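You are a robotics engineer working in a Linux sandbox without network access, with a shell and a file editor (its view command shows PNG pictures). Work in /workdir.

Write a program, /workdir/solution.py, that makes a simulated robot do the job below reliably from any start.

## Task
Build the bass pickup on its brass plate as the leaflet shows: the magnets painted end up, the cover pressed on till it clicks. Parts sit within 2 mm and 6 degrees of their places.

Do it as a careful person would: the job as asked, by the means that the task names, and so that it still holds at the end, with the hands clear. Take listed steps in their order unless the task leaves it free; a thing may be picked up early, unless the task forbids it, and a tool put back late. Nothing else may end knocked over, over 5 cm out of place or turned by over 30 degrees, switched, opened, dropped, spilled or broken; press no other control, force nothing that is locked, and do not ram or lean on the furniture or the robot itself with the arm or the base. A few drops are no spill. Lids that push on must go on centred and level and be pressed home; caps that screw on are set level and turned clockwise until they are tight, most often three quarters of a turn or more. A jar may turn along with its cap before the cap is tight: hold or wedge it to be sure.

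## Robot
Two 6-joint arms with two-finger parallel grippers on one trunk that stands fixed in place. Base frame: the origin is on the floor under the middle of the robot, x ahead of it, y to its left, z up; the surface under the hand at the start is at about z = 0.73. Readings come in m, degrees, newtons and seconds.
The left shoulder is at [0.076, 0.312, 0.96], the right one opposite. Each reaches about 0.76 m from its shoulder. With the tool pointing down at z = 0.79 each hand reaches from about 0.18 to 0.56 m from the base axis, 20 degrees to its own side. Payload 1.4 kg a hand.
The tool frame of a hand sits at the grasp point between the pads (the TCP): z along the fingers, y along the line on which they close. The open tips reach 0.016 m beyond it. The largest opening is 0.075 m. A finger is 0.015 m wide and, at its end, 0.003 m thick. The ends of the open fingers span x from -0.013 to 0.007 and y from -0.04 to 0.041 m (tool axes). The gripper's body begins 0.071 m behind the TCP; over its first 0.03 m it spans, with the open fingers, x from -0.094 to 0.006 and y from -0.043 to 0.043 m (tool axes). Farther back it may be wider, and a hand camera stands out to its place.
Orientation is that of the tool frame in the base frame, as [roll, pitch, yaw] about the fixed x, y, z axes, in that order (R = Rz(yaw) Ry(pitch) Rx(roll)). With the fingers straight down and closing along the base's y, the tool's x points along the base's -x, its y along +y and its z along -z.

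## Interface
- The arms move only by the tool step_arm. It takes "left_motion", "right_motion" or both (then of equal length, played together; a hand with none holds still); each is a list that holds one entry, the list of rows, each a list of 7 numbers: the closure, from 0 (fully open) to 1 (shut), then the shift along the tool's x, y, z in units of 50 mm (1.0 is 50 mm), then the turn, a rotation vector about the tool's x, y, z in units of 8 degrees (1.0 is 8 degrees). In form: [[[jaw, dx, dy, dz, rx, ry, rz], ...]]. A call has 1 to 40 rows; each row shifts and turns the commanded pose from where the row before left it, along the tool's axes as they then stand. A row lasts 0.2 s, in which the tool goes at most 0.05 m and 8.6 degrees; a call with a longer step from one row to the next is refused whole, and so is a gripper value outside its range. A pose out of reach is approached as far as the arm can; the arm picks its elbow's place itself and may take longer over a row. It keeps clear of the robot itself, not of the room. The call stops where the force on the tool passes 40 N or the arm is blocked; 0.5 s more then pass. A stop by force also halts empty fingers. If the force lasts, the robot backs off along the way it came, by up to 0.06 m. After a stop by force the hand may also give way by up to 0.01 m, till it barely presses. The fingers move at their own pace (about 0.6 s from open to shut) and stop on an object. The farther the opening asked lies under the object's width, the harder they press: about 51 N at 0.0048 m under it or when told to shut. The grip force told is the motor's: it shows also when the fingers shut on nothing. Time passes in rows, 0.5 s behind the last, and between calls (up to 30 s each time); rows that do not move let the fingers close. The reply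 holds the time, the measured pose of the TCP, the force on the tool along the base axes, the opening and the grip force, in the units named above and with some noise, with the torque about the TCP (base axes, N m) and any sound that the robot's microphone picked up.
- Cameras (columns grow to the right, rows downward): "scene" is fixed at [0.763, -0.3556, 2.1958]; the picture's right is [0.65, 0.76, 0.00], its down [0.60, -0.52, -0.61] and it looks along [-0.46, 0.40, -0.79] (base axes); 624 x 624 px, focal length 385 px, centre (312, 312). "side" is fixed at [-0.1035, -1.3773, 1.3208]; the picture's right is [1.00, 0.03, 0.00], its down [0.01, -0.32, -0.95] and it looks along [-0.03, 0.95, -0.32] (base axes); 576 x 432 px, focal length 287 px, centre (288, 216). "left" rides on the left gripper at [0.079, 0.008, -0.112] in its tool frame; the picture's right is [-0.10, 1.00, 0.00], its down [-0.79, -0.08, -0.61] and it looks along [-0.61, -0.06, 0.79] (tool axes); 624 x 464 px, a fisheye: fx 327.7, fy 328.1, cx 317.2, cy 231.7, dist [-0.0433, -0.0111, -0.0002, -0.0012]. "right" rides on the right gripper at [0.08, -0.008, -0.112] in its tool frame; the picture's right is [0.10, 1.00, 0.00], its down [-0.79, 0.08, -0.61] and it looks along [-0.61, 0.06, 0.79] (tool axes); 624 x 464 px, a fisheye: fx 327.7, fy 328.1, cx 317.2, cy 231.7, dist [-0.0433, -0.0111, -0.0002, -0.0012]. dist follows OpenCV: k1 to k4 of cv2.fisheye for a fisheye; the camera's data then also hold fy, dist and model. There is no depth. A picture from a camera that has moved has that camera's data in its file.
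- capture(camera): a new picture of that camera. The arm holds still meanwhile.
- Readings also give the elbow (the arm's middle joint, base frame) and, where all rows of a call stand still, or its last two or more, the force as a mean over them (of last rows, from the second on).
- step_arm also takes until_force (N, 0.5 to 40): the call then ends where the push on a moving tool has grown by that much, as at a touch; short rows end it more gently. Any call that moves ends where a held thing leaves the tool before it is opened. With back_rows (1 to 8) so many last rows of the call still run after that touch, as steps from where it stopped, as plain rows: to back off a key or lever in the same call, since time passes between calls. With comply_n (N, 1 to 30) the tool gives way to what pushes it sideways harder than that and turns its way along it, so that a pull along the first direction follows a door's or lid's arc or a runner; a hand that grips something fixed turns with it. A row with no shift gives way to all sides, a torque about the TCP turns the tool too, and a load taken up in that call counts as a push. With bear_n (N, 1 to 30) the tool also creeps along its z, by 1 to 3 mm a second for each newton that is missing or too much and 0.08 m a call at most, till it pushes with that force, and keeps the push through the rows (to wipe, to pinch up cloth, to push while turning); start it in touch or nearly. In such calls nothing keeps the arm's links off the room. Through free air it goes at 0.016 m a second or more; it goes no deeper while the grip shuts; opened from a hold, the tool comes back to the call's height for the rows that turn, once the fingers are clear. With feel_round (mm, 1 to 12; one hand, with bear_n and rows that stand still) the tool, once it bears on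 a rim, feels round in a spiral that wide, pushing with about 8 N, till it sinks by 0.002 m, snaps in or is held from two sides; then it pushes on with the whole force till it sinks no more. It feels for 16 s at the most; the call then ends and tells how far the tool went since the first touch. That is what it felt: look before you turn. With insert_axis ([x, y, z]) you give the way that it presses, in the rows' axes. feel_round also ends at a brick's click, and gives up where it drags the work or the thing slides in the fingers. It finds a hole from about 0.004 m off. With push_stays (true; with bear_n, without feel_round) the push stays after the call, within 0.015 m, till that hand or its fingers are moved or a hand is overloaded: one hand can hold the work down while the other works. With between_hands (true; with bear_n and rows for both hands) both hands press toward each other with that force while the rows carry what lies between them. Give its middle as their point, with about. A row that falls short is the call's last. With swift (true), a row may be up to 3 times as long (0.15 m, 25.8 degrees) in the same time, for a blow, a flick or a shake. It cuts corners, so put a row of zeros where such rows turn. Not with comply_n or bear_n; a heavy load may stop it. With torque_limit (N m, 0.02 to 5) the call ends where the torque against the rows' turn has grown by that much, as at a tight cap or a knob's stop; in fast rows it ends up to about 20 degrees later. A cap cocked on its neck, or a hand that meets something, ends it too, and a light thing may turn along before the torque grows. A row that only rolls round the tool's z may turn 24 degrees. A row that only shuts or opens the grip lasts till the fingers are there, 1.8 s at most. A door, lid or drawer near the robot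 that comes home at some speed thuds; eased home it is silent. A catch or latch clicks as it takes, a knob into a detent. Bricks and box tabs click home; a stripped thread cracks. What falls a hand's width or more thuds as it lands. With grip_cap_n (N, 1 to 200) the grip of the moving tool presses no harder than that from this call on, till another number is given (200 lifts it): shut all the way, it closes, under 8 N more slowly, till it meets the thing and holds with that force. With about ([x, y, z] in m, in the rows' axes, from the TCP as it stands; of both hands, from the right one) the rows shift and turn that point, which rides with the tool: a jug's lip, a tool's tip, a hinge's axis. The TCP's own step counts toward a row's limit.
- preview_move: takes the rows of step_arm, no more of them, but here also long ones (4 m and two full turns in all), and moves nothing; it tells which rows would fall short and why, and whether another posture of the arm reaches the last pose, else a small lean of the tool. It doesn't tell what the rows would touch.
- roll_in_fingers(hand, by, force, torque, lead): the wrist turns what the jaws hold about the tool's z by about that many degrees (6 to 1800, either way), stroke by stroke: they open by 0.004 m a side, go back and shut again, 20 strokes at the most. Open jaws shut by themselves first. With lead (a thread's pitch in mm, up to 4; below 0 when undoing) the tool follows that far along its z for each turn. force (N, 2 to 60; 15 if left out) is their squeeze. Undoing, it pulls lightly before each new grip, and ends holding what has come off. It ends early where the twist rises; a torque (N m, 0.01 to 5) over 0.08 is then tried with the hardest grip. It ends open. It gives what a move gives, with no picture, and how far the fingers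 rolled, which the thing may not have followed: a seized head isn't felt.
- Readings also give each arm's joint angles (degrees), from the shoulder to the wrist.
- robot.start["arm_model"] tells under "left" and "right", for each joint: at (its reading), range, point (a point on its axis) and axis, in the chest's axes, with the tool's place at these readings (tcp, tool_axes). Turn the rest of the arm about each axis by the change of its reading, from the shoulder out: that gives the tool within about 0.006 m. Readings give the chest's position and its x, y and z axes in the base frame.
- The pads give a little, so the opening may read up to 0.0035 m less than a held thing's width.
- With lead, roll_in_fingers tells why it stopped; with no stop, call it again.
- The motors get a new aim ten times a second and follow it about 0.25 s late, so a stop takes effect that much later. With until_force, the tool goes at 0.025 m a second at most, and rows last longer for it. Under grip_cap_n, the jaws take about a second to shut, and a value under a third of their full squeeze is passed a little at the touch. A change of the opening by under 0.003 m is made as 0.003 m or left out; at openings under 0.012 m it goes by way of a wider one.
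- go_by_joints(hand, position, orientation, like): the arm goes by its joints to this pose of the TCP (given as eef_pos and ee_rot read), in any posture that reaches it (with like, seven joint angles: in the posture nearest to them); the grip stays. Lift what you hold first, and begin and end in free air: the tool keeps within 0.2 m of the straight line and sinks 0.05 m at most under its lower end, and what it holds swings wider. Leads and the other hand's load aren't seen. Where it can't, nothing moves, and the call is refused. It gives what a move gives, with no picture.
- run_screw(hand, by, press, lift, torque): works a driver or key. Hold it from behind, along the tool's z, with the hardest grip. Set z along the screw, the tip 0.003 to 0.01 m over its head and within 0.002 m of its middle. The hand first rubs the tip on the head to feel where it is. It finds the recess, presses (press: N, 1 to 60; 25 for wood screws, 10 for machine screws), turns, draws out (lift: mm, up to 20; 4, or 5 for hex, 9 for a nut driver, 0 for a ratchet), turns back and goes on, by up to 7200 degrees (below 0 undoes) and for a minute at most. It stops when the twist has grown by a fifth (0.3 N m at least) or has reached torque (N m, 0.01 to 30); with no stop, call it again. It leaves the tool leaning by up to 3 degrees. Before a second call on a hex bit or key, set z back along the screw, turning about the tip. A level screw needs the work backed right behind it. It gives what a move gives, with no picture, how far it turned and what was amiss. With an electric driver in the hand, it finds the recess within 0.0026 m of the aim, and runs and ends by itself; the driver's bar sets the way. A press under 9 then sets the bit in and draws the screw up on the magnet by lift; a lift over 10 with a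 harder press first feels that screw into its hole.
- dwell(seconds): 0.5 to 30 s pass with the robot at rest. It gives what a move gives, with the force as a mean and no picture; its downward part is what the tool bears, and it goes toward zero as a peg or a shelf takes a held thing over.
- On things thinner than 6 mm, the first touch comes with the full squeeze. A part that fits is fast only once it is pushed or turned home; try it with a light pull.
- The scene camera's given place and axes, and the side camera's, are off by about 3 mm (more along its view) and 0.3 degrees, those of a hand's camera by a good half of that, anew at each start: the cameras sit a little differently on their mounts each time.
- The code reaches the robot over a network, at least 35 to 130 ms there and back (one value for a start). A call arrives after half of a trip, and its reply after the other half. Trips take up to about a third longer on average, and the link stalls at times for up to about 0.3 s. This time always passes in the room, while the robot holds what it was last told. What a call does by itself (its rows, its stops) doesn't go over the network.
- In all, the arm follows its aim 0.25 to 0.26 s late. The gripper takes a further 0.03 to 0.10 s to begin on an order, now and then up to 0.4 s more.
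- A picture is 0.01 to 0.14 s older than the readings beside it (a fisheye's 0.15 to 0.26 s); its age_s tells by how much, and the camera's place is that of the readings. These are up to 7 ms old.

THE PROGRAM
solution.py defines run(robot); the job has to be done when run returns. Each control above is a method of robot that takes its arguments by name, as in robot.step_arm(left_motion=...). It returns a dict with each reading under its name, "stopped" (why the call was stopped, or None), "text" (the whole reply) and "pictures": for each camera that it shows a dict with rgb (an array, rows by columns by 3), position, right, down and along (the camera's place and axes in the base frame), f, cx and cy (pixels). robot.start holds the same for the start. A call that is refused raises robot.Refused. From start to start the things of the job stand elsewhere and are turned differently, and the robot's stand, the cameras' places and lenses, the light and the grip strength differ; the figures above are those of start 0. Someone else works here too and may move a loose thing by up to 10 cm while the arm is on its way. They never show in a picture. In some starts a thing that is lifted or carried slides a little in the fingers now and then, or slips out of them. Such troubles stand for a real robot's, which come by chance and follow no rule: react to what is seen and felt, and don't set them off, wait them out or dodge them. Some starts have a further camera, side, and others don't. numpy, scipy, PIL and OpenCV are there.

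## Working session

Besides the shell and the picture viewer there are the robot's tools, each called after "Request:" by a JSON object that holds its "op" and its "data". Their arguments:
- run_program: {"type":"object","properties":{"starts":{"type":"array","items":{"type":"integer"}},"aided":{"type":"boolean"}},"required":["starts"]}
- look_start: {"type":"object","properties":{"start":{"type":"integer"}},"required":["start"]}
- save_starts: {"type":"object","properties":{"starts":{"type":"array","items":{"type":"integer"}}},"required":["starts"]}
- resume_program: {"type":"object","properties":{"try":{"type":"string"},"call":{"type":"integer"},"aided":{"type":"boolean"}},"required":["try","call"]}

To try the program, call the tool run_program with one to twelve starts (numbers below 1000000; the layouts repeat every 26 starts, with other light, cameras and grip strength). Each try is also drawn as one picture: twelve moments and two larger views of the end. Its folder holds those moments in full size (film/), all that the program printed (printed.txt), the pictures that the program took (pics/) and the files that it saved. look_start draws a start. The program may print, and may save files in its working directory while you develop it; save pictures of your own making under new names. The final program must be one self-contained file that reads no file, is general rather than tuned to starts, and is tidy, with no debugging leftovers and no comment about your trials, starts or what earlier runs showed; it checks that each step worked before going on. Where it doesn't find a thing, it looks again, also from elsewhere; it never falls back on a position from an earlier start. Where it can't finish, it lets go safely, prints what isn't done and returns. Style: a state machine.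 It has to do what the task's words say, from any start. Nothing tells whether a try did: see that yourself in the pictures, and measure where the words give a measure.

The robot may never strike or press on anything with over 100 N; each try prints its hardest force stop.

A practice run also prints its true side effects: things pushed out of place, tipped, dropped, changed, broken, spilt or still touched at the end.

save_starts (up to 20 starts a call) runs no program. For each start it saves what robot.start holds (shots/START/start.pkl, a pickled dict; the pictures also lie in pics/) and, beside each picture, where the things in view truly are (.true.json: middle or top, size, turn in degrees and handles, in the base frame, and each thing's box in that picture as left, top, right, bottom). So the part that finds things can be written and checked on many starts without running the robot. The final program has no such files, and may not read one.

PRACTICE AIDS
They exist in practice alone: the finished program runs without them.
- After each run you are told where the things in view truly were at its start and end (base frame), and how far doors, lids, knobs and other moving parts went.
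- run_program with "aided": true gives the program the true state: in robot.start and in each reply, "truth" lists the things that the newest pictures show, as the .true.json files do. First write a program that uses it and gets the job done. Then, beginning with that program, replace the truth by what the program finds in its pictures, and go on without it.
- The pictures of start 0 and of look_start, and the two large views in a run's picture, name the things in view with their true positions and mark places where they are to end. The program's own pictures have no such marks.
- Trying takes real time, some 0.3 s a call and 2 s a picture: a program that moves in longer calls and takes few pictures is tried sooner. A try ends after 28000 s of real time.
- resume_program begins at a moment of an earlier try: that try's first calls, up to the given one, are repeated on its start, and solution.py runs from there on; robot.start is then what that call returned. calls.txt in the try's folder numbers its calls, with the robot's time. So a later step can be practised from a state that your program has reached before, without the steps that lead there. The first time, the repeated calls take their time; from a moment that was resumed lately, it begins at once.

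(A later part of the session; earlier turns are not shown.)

```bash
cd /workdir && ls -la . src dev runs && cat dev/build.sh dev/hooks.py dev/e4.py
```

```text
.:
total 68
drwxr-xr-x  9 agent agent  4096 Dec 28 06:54 .
drwxr-xr-x 22 root  root   4096 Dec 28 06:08 ..
drwxr-xr-x  2 agent agent  4096 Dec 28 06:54 __pycache__
drwxr-xr-x  2 agent agent  4096 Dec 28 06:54 dev
drwxr-xr-x  2 agent agent  4096 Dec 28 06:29 pics
drwxr-xr-x  7 agent agent  4096 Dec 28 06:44 runs
drwxr-xr-x 30 agent agent  4096 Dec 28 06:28 shots
-rw-r--r--  1 agent agent 24718 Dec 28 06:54 solution.py
drwxr-xr-x  2 agent agent  4096 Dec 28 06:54 src
drwxr-xr-x  3 agent agent  4096 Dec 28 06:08 start0

dev:
total 144
drwxr-xr-x 2 agent agent  4096 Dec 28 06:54 .
drwxr-xr-x 9 agent agent  4096 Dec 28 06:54 ..
-rw-r--r-- 1 agent agent  2552 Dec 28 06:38 Ms.pkl
-rw-r--r-- 1 agent agent  3144 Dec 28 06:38 Ms2.pkl
-rw-r--r-- 1 agent agent  3619 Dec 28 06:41 Ms3.pkl
-rw-r--r-- 1 agent agent  4357 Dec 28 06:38 ba.py
-rw-r--r-- 1 agent agent  1272 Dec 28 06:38 ba2.py
-rw-r--r-- 1 agent agent  4103 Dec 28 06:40 ba3.py
-rw-r--r-- 1 agent agent  1643 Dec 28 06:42 base.py
-rwxr-xr-x 1 agent agent   187 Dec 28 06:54 build.sh
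-rw-r--r-- 1 agent agent   196 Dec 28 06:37 c0.pkl
-rw-r--r-- 1 agent agent  1440 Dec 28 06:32 e2.py
-rw-r--r-- 1 agent agent  1485 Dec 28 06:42 e3.py
-rw-r--r-- 1 agent agent   452 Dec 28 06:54 e4.py
-rw-r--r-- 1 agent agent   422 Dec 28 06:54 hooks.py
-rw-r--r-- 1 agent agent  2366 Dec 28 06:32 kin.py
-rw-r--r-- 1 agent agent 23844 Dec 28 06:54 lib.py
-rwxr-xr-x 1 agent agent    85 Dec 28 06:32 mk.sh
-rw-r--r-- 1 agent agent   780 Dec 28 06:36 ml.py
-rw-r--r-- 1 agent agent   625 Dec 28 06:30 mont.py
-rw-r--r-- 1 agent agent  1015 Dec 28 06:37 t1.py
-rw-r--r-- 1 agent agent   517 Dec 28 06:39 t2.py
-rw-r--r-- 1 agent agent  1121 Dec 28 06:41 t3.py
-rw-r--r-- 1 agent agent   947 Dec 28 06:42 t4.py
-rw-r--r-- 1 agent agent   924 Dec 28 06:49 t5.py
-rw-r--r-- 1 agent agent  2864 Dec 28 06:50 t6.py
-rw-r--r-- 1 agent agent   522 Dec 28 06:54 t7.py
-rw-r--r-- 1 agent agent   750 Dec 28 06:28 tab.py
-rw-r--r-- 1 agent agent   998 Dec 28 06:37 vis0.py

runs:
total 28
drwxr-xr-x 7 agent agent 4096 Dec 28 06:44 .
drwxr-xr-x 9 agent agent 4096 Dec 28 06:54 ..
drwxr-xr-x 3 agent agent 4096 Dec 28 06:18 002_start1
drwxr-xr-x 4 agent agent 4096 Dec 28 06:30 004_start0
drwxr-xr-x 4 agent agent 4096 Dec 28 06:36 005_start9
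drwxr-xr-x 4 agent agent 4096 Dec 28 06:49 006_start3
drwxr-xr-x 4 agent agent 4096 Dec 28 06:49 006_start9

src:
total 36
drwxr-xr-x 2 agent agent  4096 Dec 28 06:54 .
drwxr-xr-x 9 agent agent  4096 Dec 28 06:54 ..
-rw-r--r-- 1 agent agent  3841 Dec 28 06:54 a_geometry.py
-rw-r--r-- 1 agent agent 10220 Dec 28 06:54 b_vision.py
-rw-r--r-- 1 agent agent  9783 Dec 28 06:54 c_arm.py
#!/bin/bash
cd /workdir; cat src/*.py > dev/lib.py
if [ -z "$1" ]; then cp dev/lib.py solution.py; else cat dev/lib.py dev/hooks.py $1 > solution.py; fi
python3 -m py_compile solution.py


# ---- dev hooks
import pickle as _pk, time as _time
np.set_printoptions(precision=2, suppress=True, linewidth=200)
LOG = []
_picture = Arm.picture
def _pic(self):
    p = _picture(self)
    LOG.append(dict(side=self.side, picture=p, reading=self.reading, joints=self.joints, opening=self.opening, mount=self.mount, world=self.world))
    return p
Arm.picture = _pic
def save():
    _pk.dump(LOG, open('log.pkl', 'wb'))
def run(robot):
    arms=[Arm(robot,s) for s in ('right','left')]
    for a in arms:
        a.swing_to(frame((280,a.outward*340,870),hand_axes(0,-10))); print(a.calibrate_camera(),a.mount[:3,3])
    for a in arms:
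        a.swing_to(frame((430,a.outward*110,940),hand_axes(0,15))); a.picture()
        a.swing_to(frame((500,a.outward*130,940),hand_axes(0,30))); a.picture()
        a.swing_to(frame((280,a.outward*340,900),hand_axes(0,0)))
    save()
```

```bash
cd /workdir && cat src/a_geometry.py src/b_vision.py
```

```text
"""Builds the bass pickup as its leaflet shows.

The steps are: two coils onto the pins of the brass plate, four red magnets into
the inner holes, four blue ones into the outer holes, and the cover pressed on.

The arms' readings are off by degrees and millimetres, so every move that matters
is referred to a picture from the hand's own camera. Edge models of the kit board
and of the parts are fitted to each picture; that gives the true pose of the hand
and of the parts in the board's frame ("world": origin under the middle of the
plate's nest, y along the board toward the magnet rack, z up). Lengths are in
millimetres and angles in degrees unless a name says otherwise.
"""
import itertools

import cv2
import numpy as np
from numpy.linalg import inv, norm
from scipy.spatial.transform import Rotation

# The kit.
BOARD_TOP_IN_BASE = 739.0
TABLE = -9.0
BOARD_HALF = (94.9, 210.0)
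PLATE_HALF, PLATE_TOP = (25.05, 54.1), 2.6
PIN_Y, PIN_TOP = 39.0, 8.0
ROW_X, HOLE_YS = 11.25, (-28.5, -9.5, 9.5, 28.5)
RACK_X, RACK_Y, RACK_TOP = (-44.1, 44.1), (67.0, 195.3), 6.2
RACK_SLOTS = [(x, 83.0 + 32.0 * k) for x in (-24.0, 24.0) for k in range(4)]
MAGNET_RADIUS, PAINT_LENGTH = 4.6, 6.5
SIZES = {"plate": (50.1, 108.2, PLATE_TOP), "coil": (21.0, 86.0, 14.0), "cover": (49.0, 91.2, 16.0),
         "red": (9.5, 9.5, 19.0), "blue": (9.5, 9.5, 17.0)}
MAGNETS = ("red", "blue")

# The gripper, in the tool frame. A finger's points are (x, distance behind its pad, z).
FULL_OPENING = 75.0
FINGER_FRONT = np.array([(5.8, 2.85, 16), (5.3, 5.2, 2), (7.9, 8.3, -19), (5.9, 21.7, -45)])
FINGER_BACK = np.array([(-3.5, 0, 16), (-16.9, 0, 3), (-28.4, 0.7, -10), (-50.6, 2.2, -35)])
FINGER_ROOT = np.array([(5, 26, -52), (3, 26, -72), (3, 0, -72), (-84, 0, -62), (-84, 26, -66)])
FINGER_END = np.array([(6.0, 0, 16.0), (-1.0, 0, 16.0)])
GRIP_POINT = np.array([1.5, 0, 13.0])

X, Y, Z = np.eye(3)


def turn(axis, degrees):
    """The rotation matrix about a unit axis."""
    x, y, z = axis
    k = np.array([[0, -z, y], [z, 0, -x], [-y, x, 0.0]])
    angle = np.radians(degrees)
    return np.eye(3) + np.sin(angle) * k + (1 - np.cos(angle)) * k @ k


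def frame(position=(0, 0, 0), rotation=None):
    pose = np.eye(4)
    pose[:3, 3] = position
    if rotation is not None:
        pose[:3, :3] = rotation
    return pose


def flat(x, y, z, yaw=0.0):
    return frame((x, y, z), turn(Z, yaw))


def place(pose, points):
    return np.asarray(points, float) @ pose[:3, :3].T + pose[:3, 3]


def raised(pose, height):
    return frame((0, 0, height)) @ pose


def from_rotvec(degrees):
    angle = norm(degrees)
    return turn(np.asarray(degrees) / angle, angle) if angle > 1e-12 else np.eye(3)


def to_rotvec(rotation):
    return np.degrees(Rotation.from_matrix(rotation).as_rotvec())


def difference(a, b):
    """The shift and the turn about its own origin that take pose b to pose a."""
    return np.r_[a[:3, 3] - b[:3, 3], to_rotvec(a[:3, :3] @ b[:3, :3].T)]


def displaced(pose, change):
    return frame(pose[:3, 3] + change[:3], from_rotvec(change[3:]) @ pose[:3, :3])


def yaw_of(pose):
    return np.degrees(np.arctan2(-pose[0, 1], pose[1, 1]))


def tilt_of(pose):
    return np.degrees(np.arccos(np.clip(pose[2, 2], -1, 1)))


def wrapped(angle, period=360.0):
    return (angle + period / 2) % period - period / 2


def hand_axes(yaw, pitch=0.0, roll=0.0):
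    """Fingers down. With yaw 0 the camera is on the robot's side; a positive pitch lowers it."""
    return turn(Z, yaw) @ turn(X, roll) @ turn(Y, -pitch) @ np.diag([-1.0, 1.0, -1.0])


def both_fingers(points, opening):
    """A finger's points in the tool frame, once for each finger."""
    one = np.asarray(points, float) + (0, opening / 2, 0)
    return one, one * (1, -1, 1)


def box_corners(xs, ys, zs):
    return np.array(list(itertools.product(xs, ys, zs)), float)


# Edge models. A row is: point (3), direction (3), colour weights (3), drop, weight.
# The thing lies left of the direction, and is higher than its surroundings in the
# weighted colour (all weights zero: any contrast). Where a side face shows, the
# outline lies lower by the drop.
GREY = np.array([0.4, 0.45, 0.15])
REDNESS = np.array([1.0, 0.0, 0.0])
PALENESS = np.array([0.0, 0.3, 0.7])
WOODINESS = np.array([1.3, -1.3, 0.0])
PAINTS = {"red": np.array([0.8, -1.3, 0.0]), "blue": np.array([-1.0, 0.0, 1.1])}
ANY = np.zeros(3)


def line(a, b, colour, count, drop=0.0, weight=1.0):
    a, b = np.asarray(a, float), np.asarray(b, float)
    points = a + np.outer((np.arange(count) + 0.5) / count, b - a)
    return np.hstack([points, np.tile(np.r_[(b - a) / norm(b - a), colour, drop, weight], (count, 1))])


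def rectangle(xs, ys, z, colour, counts, margin=1.5, drop=0.0, weight=1.0, without=None):
    (x0, x1), (y0, y1), m = sorted(xs), sorted(ys), margin
    sides = {"-y": ((x0 + m, y0), (x1 - m, y0)), "+x": ((x1, y0 + m), (x1, y1 - m)),
             "+y": ((x1 - m, y1), (x0 + m, y1)), "-x": ((x0, y1 - m), (x0, y0 + m))}
    return np.vstack([line((*a, z), (*b, z), colour, counts[name[1] == "x"], drop, weight)
                      for name, (a, b) in sides.items() if name != without])


def circle(x, y, z, radius, colour, count, drop=0.0, weight=1.0):
    angles = (np.arange(count) + 0.5) * 2 * np.pi / count
    c, s, zero = np.cos(angles), np.sin(angles), np.zeros(count)
    return np.hstack([np.c_[x + radius * c, y + radius * s, z + zero, -s, c, zero],
                      np.tile(np.r_[colour, drop, weight], (count, 1))])


def centred(half):
    return (-half[0], half[0]), (-half[1], half[1])


BOARD_OUTLINE = rectangle(*centred(BOARD_HALF), -4.0, WOODINESS, (24, 50), 4)
BOARD_EDGES = np.vstack(
    [rectangle(*centred(BOARD_HALF), -0.9, REDNESS, (30, 70), 4, weight=0.6),
     rectangle((-90.1, -76.05), (-65.05, 65.05), 0.0, PALENESS, (4, 30)),
     rectangle(RACK_X, RACK_Y, RACK_TOP, -GREY, (20, 30), 3, drop=RACK_TOP, weight=0.7)]
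    + [rectangle((26 * s, 33.4 * s), (-32.65, 32.65), 1.9, -REDNESS, (3, 24), drop=1.9, without=side)
       for s, side in ((1, "-x"), (-1, "+x"))]
    + [rectangle((-15.25, 15.25), (55 * s, 62.45 * s), 1.9, -REDNESS, (14, 3), drop=1.9, without=side)
       for s, side in ((1, "-y"), (-1, "+y"))])

# A part's frame has its origin in the middle of its top face and y along its length.
PART_EDGES = {
    "plate": np.vstack([rectangle(*centred(PLATE_HALF), 0, REDNESS, (14, 30), 10)]
                       + [circle(0, y, 0, 1.4, -REDNESS, 10) for y in (-50.5, 50.5)]),
    "coil": np.vstack([rectangle(*centred((10.5, 43.0)), 0, PALENESS, (6, 24), 5, drop=0.6, weight=0.5)]
                      + [circle(0, y, 0, 5.0, -GREY, 18) for y in HOLE_YS]
                      + [circle(0, y, 0, 1.7, -GREY, 10) for y in (-PIN_Y, PIN_Y)]),
    "cover": np.vstack([rectangle(*centred((24.5, 45.65)), 0, -REDNESS, (16, 30), 5, drop=16.0)]
                       + [circle(x, y, 0, 5.3, ANY, 14, weight=0.8) for x in (-ROW_X, ROW_X) for y in HOLE_YS]),
    **{colour: circle(0, 0, 0, MAGNET_RADIUS, paint, 28, drop=PAINT_LENGTH) for colour, paint in PAINTS.items()}}


def finger_edges(opening):
    chain = np.vstack([FINGER_FRONT[::-1], FINGER_END[:1], FINGER_BACK])
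    one, other = both_fingers(chain, opening)
    counts = (12, 10, 10, 2, 4, 8, 8, 8)
    return np.vstack([line(one[i], one[i + 1], -GREY, n) for i, n in enumerate(counts)]
                     + [line(other[i + 1], other[i], -GREY, n) for i, n in enumerate(counts)])


class Fit:
    """A model's pose, how many of its edge points show, and how many of them the picture bears out."""

    def __init__(self, pose, shown, met):
        self.pose, self.shown, self.met = pose, shown, met
        self.share = met / max(shown, 1)


class View:
    """A picture from a hand camera. pose is the camera's pose in the frame that the models are given in."""

    def __init__(self, picture, pose):
        self.rgb = cv2.GaussianBlur(picture["rgb"].astype(np.float32), (0, 0), 0.7)
        self.focal = np.array([picture["f"], picture["fy"]])
        self.centre = np.array([picture["cx"], picture["cy"]]) - 0.5
        self.distortion = picture["dist"]
        self.pose = pose
        height, width = self.rgb.shape[:2]
        self.blind = np.ones((height, width), np.uint8)
        cv2.circle(self.blind, (width // 2, height // 2), int(self.focal[0]), 0, -1)
        cv2.rectangle(self.blind, (0, 0), (width - 1, height - 1), 1, 7)

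    def pixels(self, points):
        local = (points - self.pose[:3, 3]) @ self.pose[:3, :3]
        off_axis = np.hypot(local[..., 0], local[..., 1]) + 1e-9
        angle = np.minimum(np.arctan2(off_axis, local[..., 2]), 1.4)
        k, a2 = self.distortion, angle * angle
        bent = angle * (1 + a2 * (k[0] + a2 * (k[1] + a2 * (k[2] + a2 * k[3]))))
        return local[..., :2] * (bent / off_axis)[..., None] * self.focal + self.centre

    def cover_up(self, mask, points, margin):
        """Marks in the mask what the hull of these points hides."""
        between = np.vstack([points + t * (points[:, None] - points) for t in (0.25, 0.5, 1.0)]).reshape(-1, 3)
        hull = cv2.convexHull(np.round(self.pixels(between)).astype(np.int32))
        cv2.fillConvexPoly(mask, hull, 1)
        cv2.polylines(mask, [hull], True, 1, 2 * margin)

    def hide_gripper(self, tool, opening):
        tip = np.vstack([FINGER_FRONT[:3], FINGER_END, FINGER_BACK[:3]])
        root = np.vstack([FINGER_FRONT[2:], FINGER_BACK[2:], FINGER_ROOT])
        body = box_corners((-94, 3), (-48, 48), (-70, -112))
        for points in (*both_fingers(tip, opening), *both_fingers(root, opening), body):
            self.cover_up(self.blind, place(tool, points), 2)

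    @staticmethod
    def is_clear(mask, pixels):
        columns = np.clip(np.round(pixels[..., 0]).astype(int), 0, mask.shape[1] - 1)
        rows = np.clip(np.round(pixels[..., 1]).astype(int), 0, mask.shape[0] - 1)
        return mask[rows, columns] == 0

    def colours(self, pixels):
        pixels = pixels.astype(np.float32)
        return cv2.remap(self.rgb, pixels[..., 0], pixels[..., 1], cv2.INTER_CUBIC)

    def plan(self, xs, ys, z, mask=None):
        """The picture laid on a level plane: colours and visibility, indexed by x and then y."""
        grid = np.stack(np.meshgrid(xs, ys, [z], indexing="ij"), -1)[:, :, 0]
        pixels = self.pixels(grid)
        return np.maximum(self.colours(pixels), 1), self.is_clear(self.blind if mask is None else mask, pixels)

    def find_edges(self, pose, edges, reach, mask):
        """Seeks each edge point across its edge, up to reach pixels away."""
        eye = place(inv(pose), self.pose[:3, 3])
        local = edges[:, :3].copy()
        facing = (eye[0] - local[:, 0]) * edges[:, 4] - (eye[1] - local[:, 1]) * edges[:, 3] > 0
        local[:, 2] -= facing * edges[:, 9]
        points = place(pose, local)
        pixels = self.pixels(points)
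        along = self.pixels(points + 0.1 * edges[:, 3:6] @ pose[:3, :3].T) - pixels
        normals = np.c_[-along[:, 1], along[:, 0]] / (norm(along, axis=1)[:, None] + 1e-9)
        step = 0.5 if reach < 9 else 1.0
        offsets = np.arange(-reach - 3 * step, reach + 3.1 * step, step)
        profile = self.colours(pixels[:, None] + offsets[:, None] * normals[:, None])
        change = profile[:, :-2] - profile[:, 2:]
        slope = np.where(edges[:, 6:9].any(1)[:, None], np.einsum("nsc,nc->ns", change, edges[:, 6:9]),
                         np.abs(change @ GREY))
        offsets = offsets[1:-1]
        peak = (slope[:, 1:-1] >= slope[:, :-2]) & (slope[:, 1:-1] > slope[:, 2:])
        merit = np.where(peak, slope[:, 1:-1], 0) * np.exp(-0.5 * (offsets[1:-1] / reach) ** 2)
        rows, best = np.arange(len(edges)), merit.argmax(1) + 1
        before, top, after = slope[rows, best - 1], slope[rows, best], slope[rows, best + 1]
        offset = offsets[best] + step / 2 * np.clip((before - after) / np.minimum(before - 2 * top + after, -1e-6), -1, 1)
        found = pixels + normals * offset[:, None]
        shown = self.is_clear(mask, pixels)
        usable = shown & self.is_clear(mask, found) & (merit.max(1) > 2.0)
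        return local, found, normals, usable * np.clip(top / 10, 0, 1) * edges[:, 10], shown

    def fit(self, pose, edges, reaches, spread, mask=None, pivot=None):
        """Moves a model onto the picture's edges.

        spread tells how far the given pose may be off: along and about the axes of the
        frame pivot (by default the model's own). The fit also allows for bright areas
        spreading into dark ones by a fraction of a pixel.
        """
        mask = self.blind if mask is None else mask
        pivot = pose if pivot is None else pivot
        within = inv(pivot) @ pose
        stiffness = np.diag(1 / np.r_[spread, 0.25] ** 2)
        bright = np.sign(edges[:, 6:9].sum(1)) * (np.abs(edges[:, 6:9].sum(1)) > 0.7)
        change = np.zeros(7)
        for reach in reaches:
            local, found, normals, weights, shown = self.find_edges(pose, edges, reach, mask)
            for scale in (reach / 2, reach / 4, reach / 6, reach / 6):
                points = place(pose, local)
                pixels = self.pixels(points)
                misses = ((pixels - found) * normals).sum(1) + bright * change[6]
                slopes = np.stack([((self.pixels(points + 0.01 * axis) - pixels) * normals).sum(1)
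                                   for axis in np.eye(3)], 1) / 0.01
                arms = points - place(pivot, change[:3])
                jacobian = np.c_[slopes @ pivot[:3, :3], np.radians(np.cross(arms, slopes)) @ pivot[:3, :3], bright]
                trust = weights ** 2 / (1 + (misses / max(scale, 0.4)) ** 2) ** 2 / max(reach / 4, 0.5) ** 2
                change -= np.linalg.solve((jacobian.T * trust) @ jacobian + stiffness,
                                          (jacobian.T * trust) @ misses + stiffness @ change)
                pose = pivot @ frame(change[:3], from_rotvec(change[3:6])) @ within
        return Fit(pose, int(shown.sum()), int(((weights > 0) & (np.abs(misses) < 0.7)).sum()))
```

```bash
cd /workdir && cat src/c_arm.py
```

```text
class Kinematics:
    """The arm's six turning joints, from the model in the start readings."""

    JOINTS = [0, 1, 3, 4, 5, 6]

    def __init__(self, start, side):
        model = start["arm_model"][side]
        chest = frame(np.array(start["chest position"]) * 1000, np.array(start["chest axes"]).T)
        self.rest = np.array(model["at"])[self.JOINTS]
        self.low, self.high = np.array(model["range"])[self.JOINTS].T
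        self.points = place(chest, np.array(model["point"])[self.JOINTS] * 1000)
        axes = np.array(model["axis"])[self.JOINTS] @ chest[:3, :3].T
        self.axes = axes / norm(axes, axis=1)[:, None]
        self.tool = chest @ frame(np.array(model["tcp"]) * 1000, from_rotvec(to_rotvec(np.array(model["tool_axes"]).T)))

    def forward(self, joints):
        """The tool's pose, and how it shifts and turns for a degree of each joint."""
        rotation, shift = np.eye(3), np.zeros(3)
        points, axes = np.empty((6, 3)), np.empty((6, 3))
        for i in range(6):
            points[i], axes[i] = rotation @ self.points[i] + shift, rotation @ self.axes[i]
            rotation = rotation @ turn(self.axes[i], joints[i] - self.rest[i])
            shift = points[i] - rotation @ self.points[i]
        pose = frame(shift, rotation) @ self.tool
        return pose, np.vstack([np.radians(np.cross(axes, pose[:3, 3] - points)).T, axes.T])

    def solve(self, pose):
        """The joints that come nearest to a pose, and by how much they miss it."""
        outward, way = pose[:2, 3] - self.points[0, :2], np.sign(self.axes[0, 2])
        bearing = np.degrees(np.arctan2(outward[1], outward[0]))
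        joints = np.array([way * bearing, 50, 70, 50, 90, way * np.clip(wrapped(bearing - yaw_of(pose)), -110, 110)])
        scale = np.array([1, 1, 1, 3.5, 3.5, 3.5])
        for _ in range(20):
            reached, jacobian = self.forward(joints)
            miss, jacobian = difference(pose, reached) * scale, jacobian * scale[:, None]
            if norm(miss) < 0.05:
                break
            step = jacobian.T @ np.linalg.solve(jacobian @ jacobian.T + 0.003 * np.eye(6), miss)
            joints = np.clip(joints + step * min(1, 25 / np.abs(step).max()), self.low, self.high)
        return joints, norm(miss)

    def slack(self, pose):
        """Degrees left to the nearest joint limit (the straight elbow counts as nearer); below 0 out of reach."""
        joints, miss = self.solve(pose)
        if miss > 0.5:
            return -miss
        return min((joints - self.low).min(), (self.high - joints).min(), (joints[2] - 22) / 2)


class ReadingError:
    """Learns from pictures how far the tool truly is from its reading (a Gaussian process over postures)."""

    def __init__(self, kinematics):
        self.kinematics = kinematics
        self.postures, self.traits, self.errors = [], [], []
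        self.covariance = np.zeros((0, 0))
        self.weights = np.zeros(0)

    def traits_of(self, joints):
        pose, jacobian = self.kinematics.forward(joints)
        shifts, turns, zero = jacobian[:3], jacobian[3:], np.zeros((3, 6))
        frames = np.hstack([np.eye(3), pose[:3, :3]])
        return np.block([[1.5 * shifts, 1.0 * shifts, zero, 8 * frames, zero],
                         [1.5 * turns, zero, 2.0 * turns, zero, 1.0 * frames]])

    def kinship(self, joints, traits):
        gaps = ((np.array(self.postures) - joints) ** 2).sum(1)
        local = np.exp(-gaps / (2 * 60 ** 2)) + 0.05 * np.exp(-gaps / (2 * 12 ** 2))
        return traits @ np.vstack(self.traits).T + np.kron(local, np.diag([9, 9, 9, 0.3, 0.3, 0.3]))

    def learn(self, joints, error, doubt):
        traits = self.traits_of(joints)
        self.postures.append(joints)
        self.traits.append(traits)
        self.errors.append(error)
        rows = self.kinship(joints, traits)
        rows[:, -6:] += np.diag(np.array([1, 1, 1, 0.3, 0.3, 0.3]) * doubt) ** 2
        self.covariance = np.vstack([np.hstack([self.covariance, rows[:, :-6].T]), rows])
        if len(self.errors) > 70:
            del self.postures[0], self.traits[0], self.errors[0]
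            self.covariance = self.covariance[6:, 6:]
        self.weights = np.linalg.solve(self.covariance, np.concatenate(self.errors))

    def at(self, joints):
        return self.kinship(joints, self.traits_of(joints)) @ self.weights if self.errors else np.zeros(6)


class Arm:
    """Moves one hand. reading and aim are poses as the robot reads them; all others are true poses in the world."""

    def __init__(self, robot, side):
        self.robot, self.side = robot, side
        self.outward = 1 if side == "left" else -1
        self.kinematics = Kinematics(robot.start, side)
        self.error = ReadingError(self.kinematics)
        self.world = np.eye(4)
        self.last_miss = np.zeros(6)
        self.sounds = []
        self.take_readings(robot.start)
        self.aim = self.reading
        self.closure = 1 - self.opening / FULL_OPENING
        self.mount = inv(self.reading) @ self.camera_pose(robot.start["pictures"][side])

    @staticmethod
    def camera_pose(picture):
        axes = np.array([picture["right"], picture["down"], picture["along"]]).T
        return frame(np.array(picture["position"]) * 1000, from_rotvec(to_rotvec(axes)))

    def take_readings(self, reply):
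        self.reading = frame(np.array(reply[self.side + "_eef_pos"]) * 1000,
                             Rotation.from_euler("xyz", reply[self.side + "_ee_rot"], degrees=True).as_matrix())
        self.joints = np.array(reply[self.side + "_joint angles"])[Kinematics.JOINTS]
        self.opening = reply[self.side + "_opening"] * 1000
        self.force = np.array(reply[self.side + "_force"])
        self.text = reply["text"]

    @property
    def pose(self):
        return inv(self.world) @ displaced(self.reading, self.error.at(self.joints) + self.last_miss)

    def saw_itself_at(self, pose, doubt):
        error = difference(self.world @ pose, self.reading)
        self.error.learn(self.joints, error, doubt)
        self.last_miss = error - self.error.at(self.joints)

    def reading_for(self, pose):
        """What the robot will read when the tool truly is at this pose."""
        true, joints = self.world @ pose, self.joints
        near = norm(true[:3, 3] - self.reading[:3, 3]) < 40 and norm(difference(true, self.reading)[3:]) < 12
        for _ in range(3):
            reading = displaced(true, -self.error.at(joints) - self.last_miss * near)
            joints = self.kinematics.solve(reading)[0]
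        return reading

    def slack(self, pose):
        return self.kinematics.slack(self.reading_for(pose))

    def play(self, aims, **options):
        """Runs through these commanded poses, a row each. Tells whether the arm got through."""
        for first in range(0, len(aims), 40):
            rows = []
            for aim in aims[first:first + 40]:
                step = inv(self.aim) @ aim
                row = np.round(np.r_[step[:3, 3] / 50, to_rotvec(step[:3, :3]) / 8], 3)
                self.aim = self.aim @ frame(row[:3] * 50, from_rotvec(row[3:] * 8))
                rows.append([float(self.closure)] + row.tolist())
            reply = self.robot.step_arm(**{self.side + "_motion": [rows]}, **options)
            self.take_readings(reply)
            if reply["stopped"] or "bear_n" in options:
                self.aim = self.reading
                return not reply["stopped"]
        return True

    def line_to(self, aim, pace):
        change = difference(aim, self.aim)
        count = int(max(norm(change[:3]) / pace, norm(change[3:]) / 6)) + 1
        return [displaced(self.aim, change * (i + 1) / count) for i in range(count)]

    def swing_to(self, aim, pace=25.0):
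        """Goes the way that the joints would, but without dipping between the two ends."""
        start, end = self.kinematics.solve(self.aim)[0], self.kinematics.solve(aim)[0]
        count = int(max(norm(aim[:3, 3] - self.aim[:3, 3]) / pace, np.abs(end - start).max() / 4.5)) + 2
        aims = []
        for share in np.linspace(0, 1, count + 1)[1:-1]:
            aims.append(self.kinematics.forward(start + share * (end - start))[0])
            aims[-1][2, 3] = self.aim[2, 3] + share * (aim[2, 3] - self.aim[2, 3])
        return self.play(aims + [aim])

    def go(self, pose, pace=8.0, **options):
        return self.play(self.line_to(self.reading_for(pose), pace), **options)

    def settle(self, pose, across=0.5, height=0.7, angle=0.4, point=GRIP_POINT, tries=14):
        """Nudges the sticky joints until this point of the tool is where the pose has it."""
        target, pivot = self.reading_for(pose) @ frame(point), frame(point)
        for _ in range(tries):
            miss = difference(target, self.reading @ pivot)
            if norm(miss[:2]) < across and abs(miss[2]) < height and norm(miss[3:]) < angle:
                return True
            if norm(miss[:3]) > 20:
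                return False
            self.play(self.line_to(displaced(self.aim @ pivot, 0.6 * miss) @ inv(pivot), 8.0))
        return False

    def set_opening(self, opening, **options):
        self.closure = round(1 - opening / FULL_OPENING, 3)
        self.play([self.aim], **options)

    def picture(self):
        self.take_readings(self.robot.dwell(seconds=0.5))
        return self.robot.capture(camera=self.side)["pictures"][self.side]

    def calibrate_camera(self):
        """Finds from the fingers' outlines how the camera sits on the hand."""
        view = View(self.picture(), self.mount)
        fit = view.fit(np.eye(4), finger_edges(self.opening), (8, 5, 3, 2, 2), (3, 3, 3, 0.02, 0.02, 0.02))
        if fit.share > 0.6:
            self.mount = inv(fit.pose) @ self.mount
        return fit.share > 0.6
```

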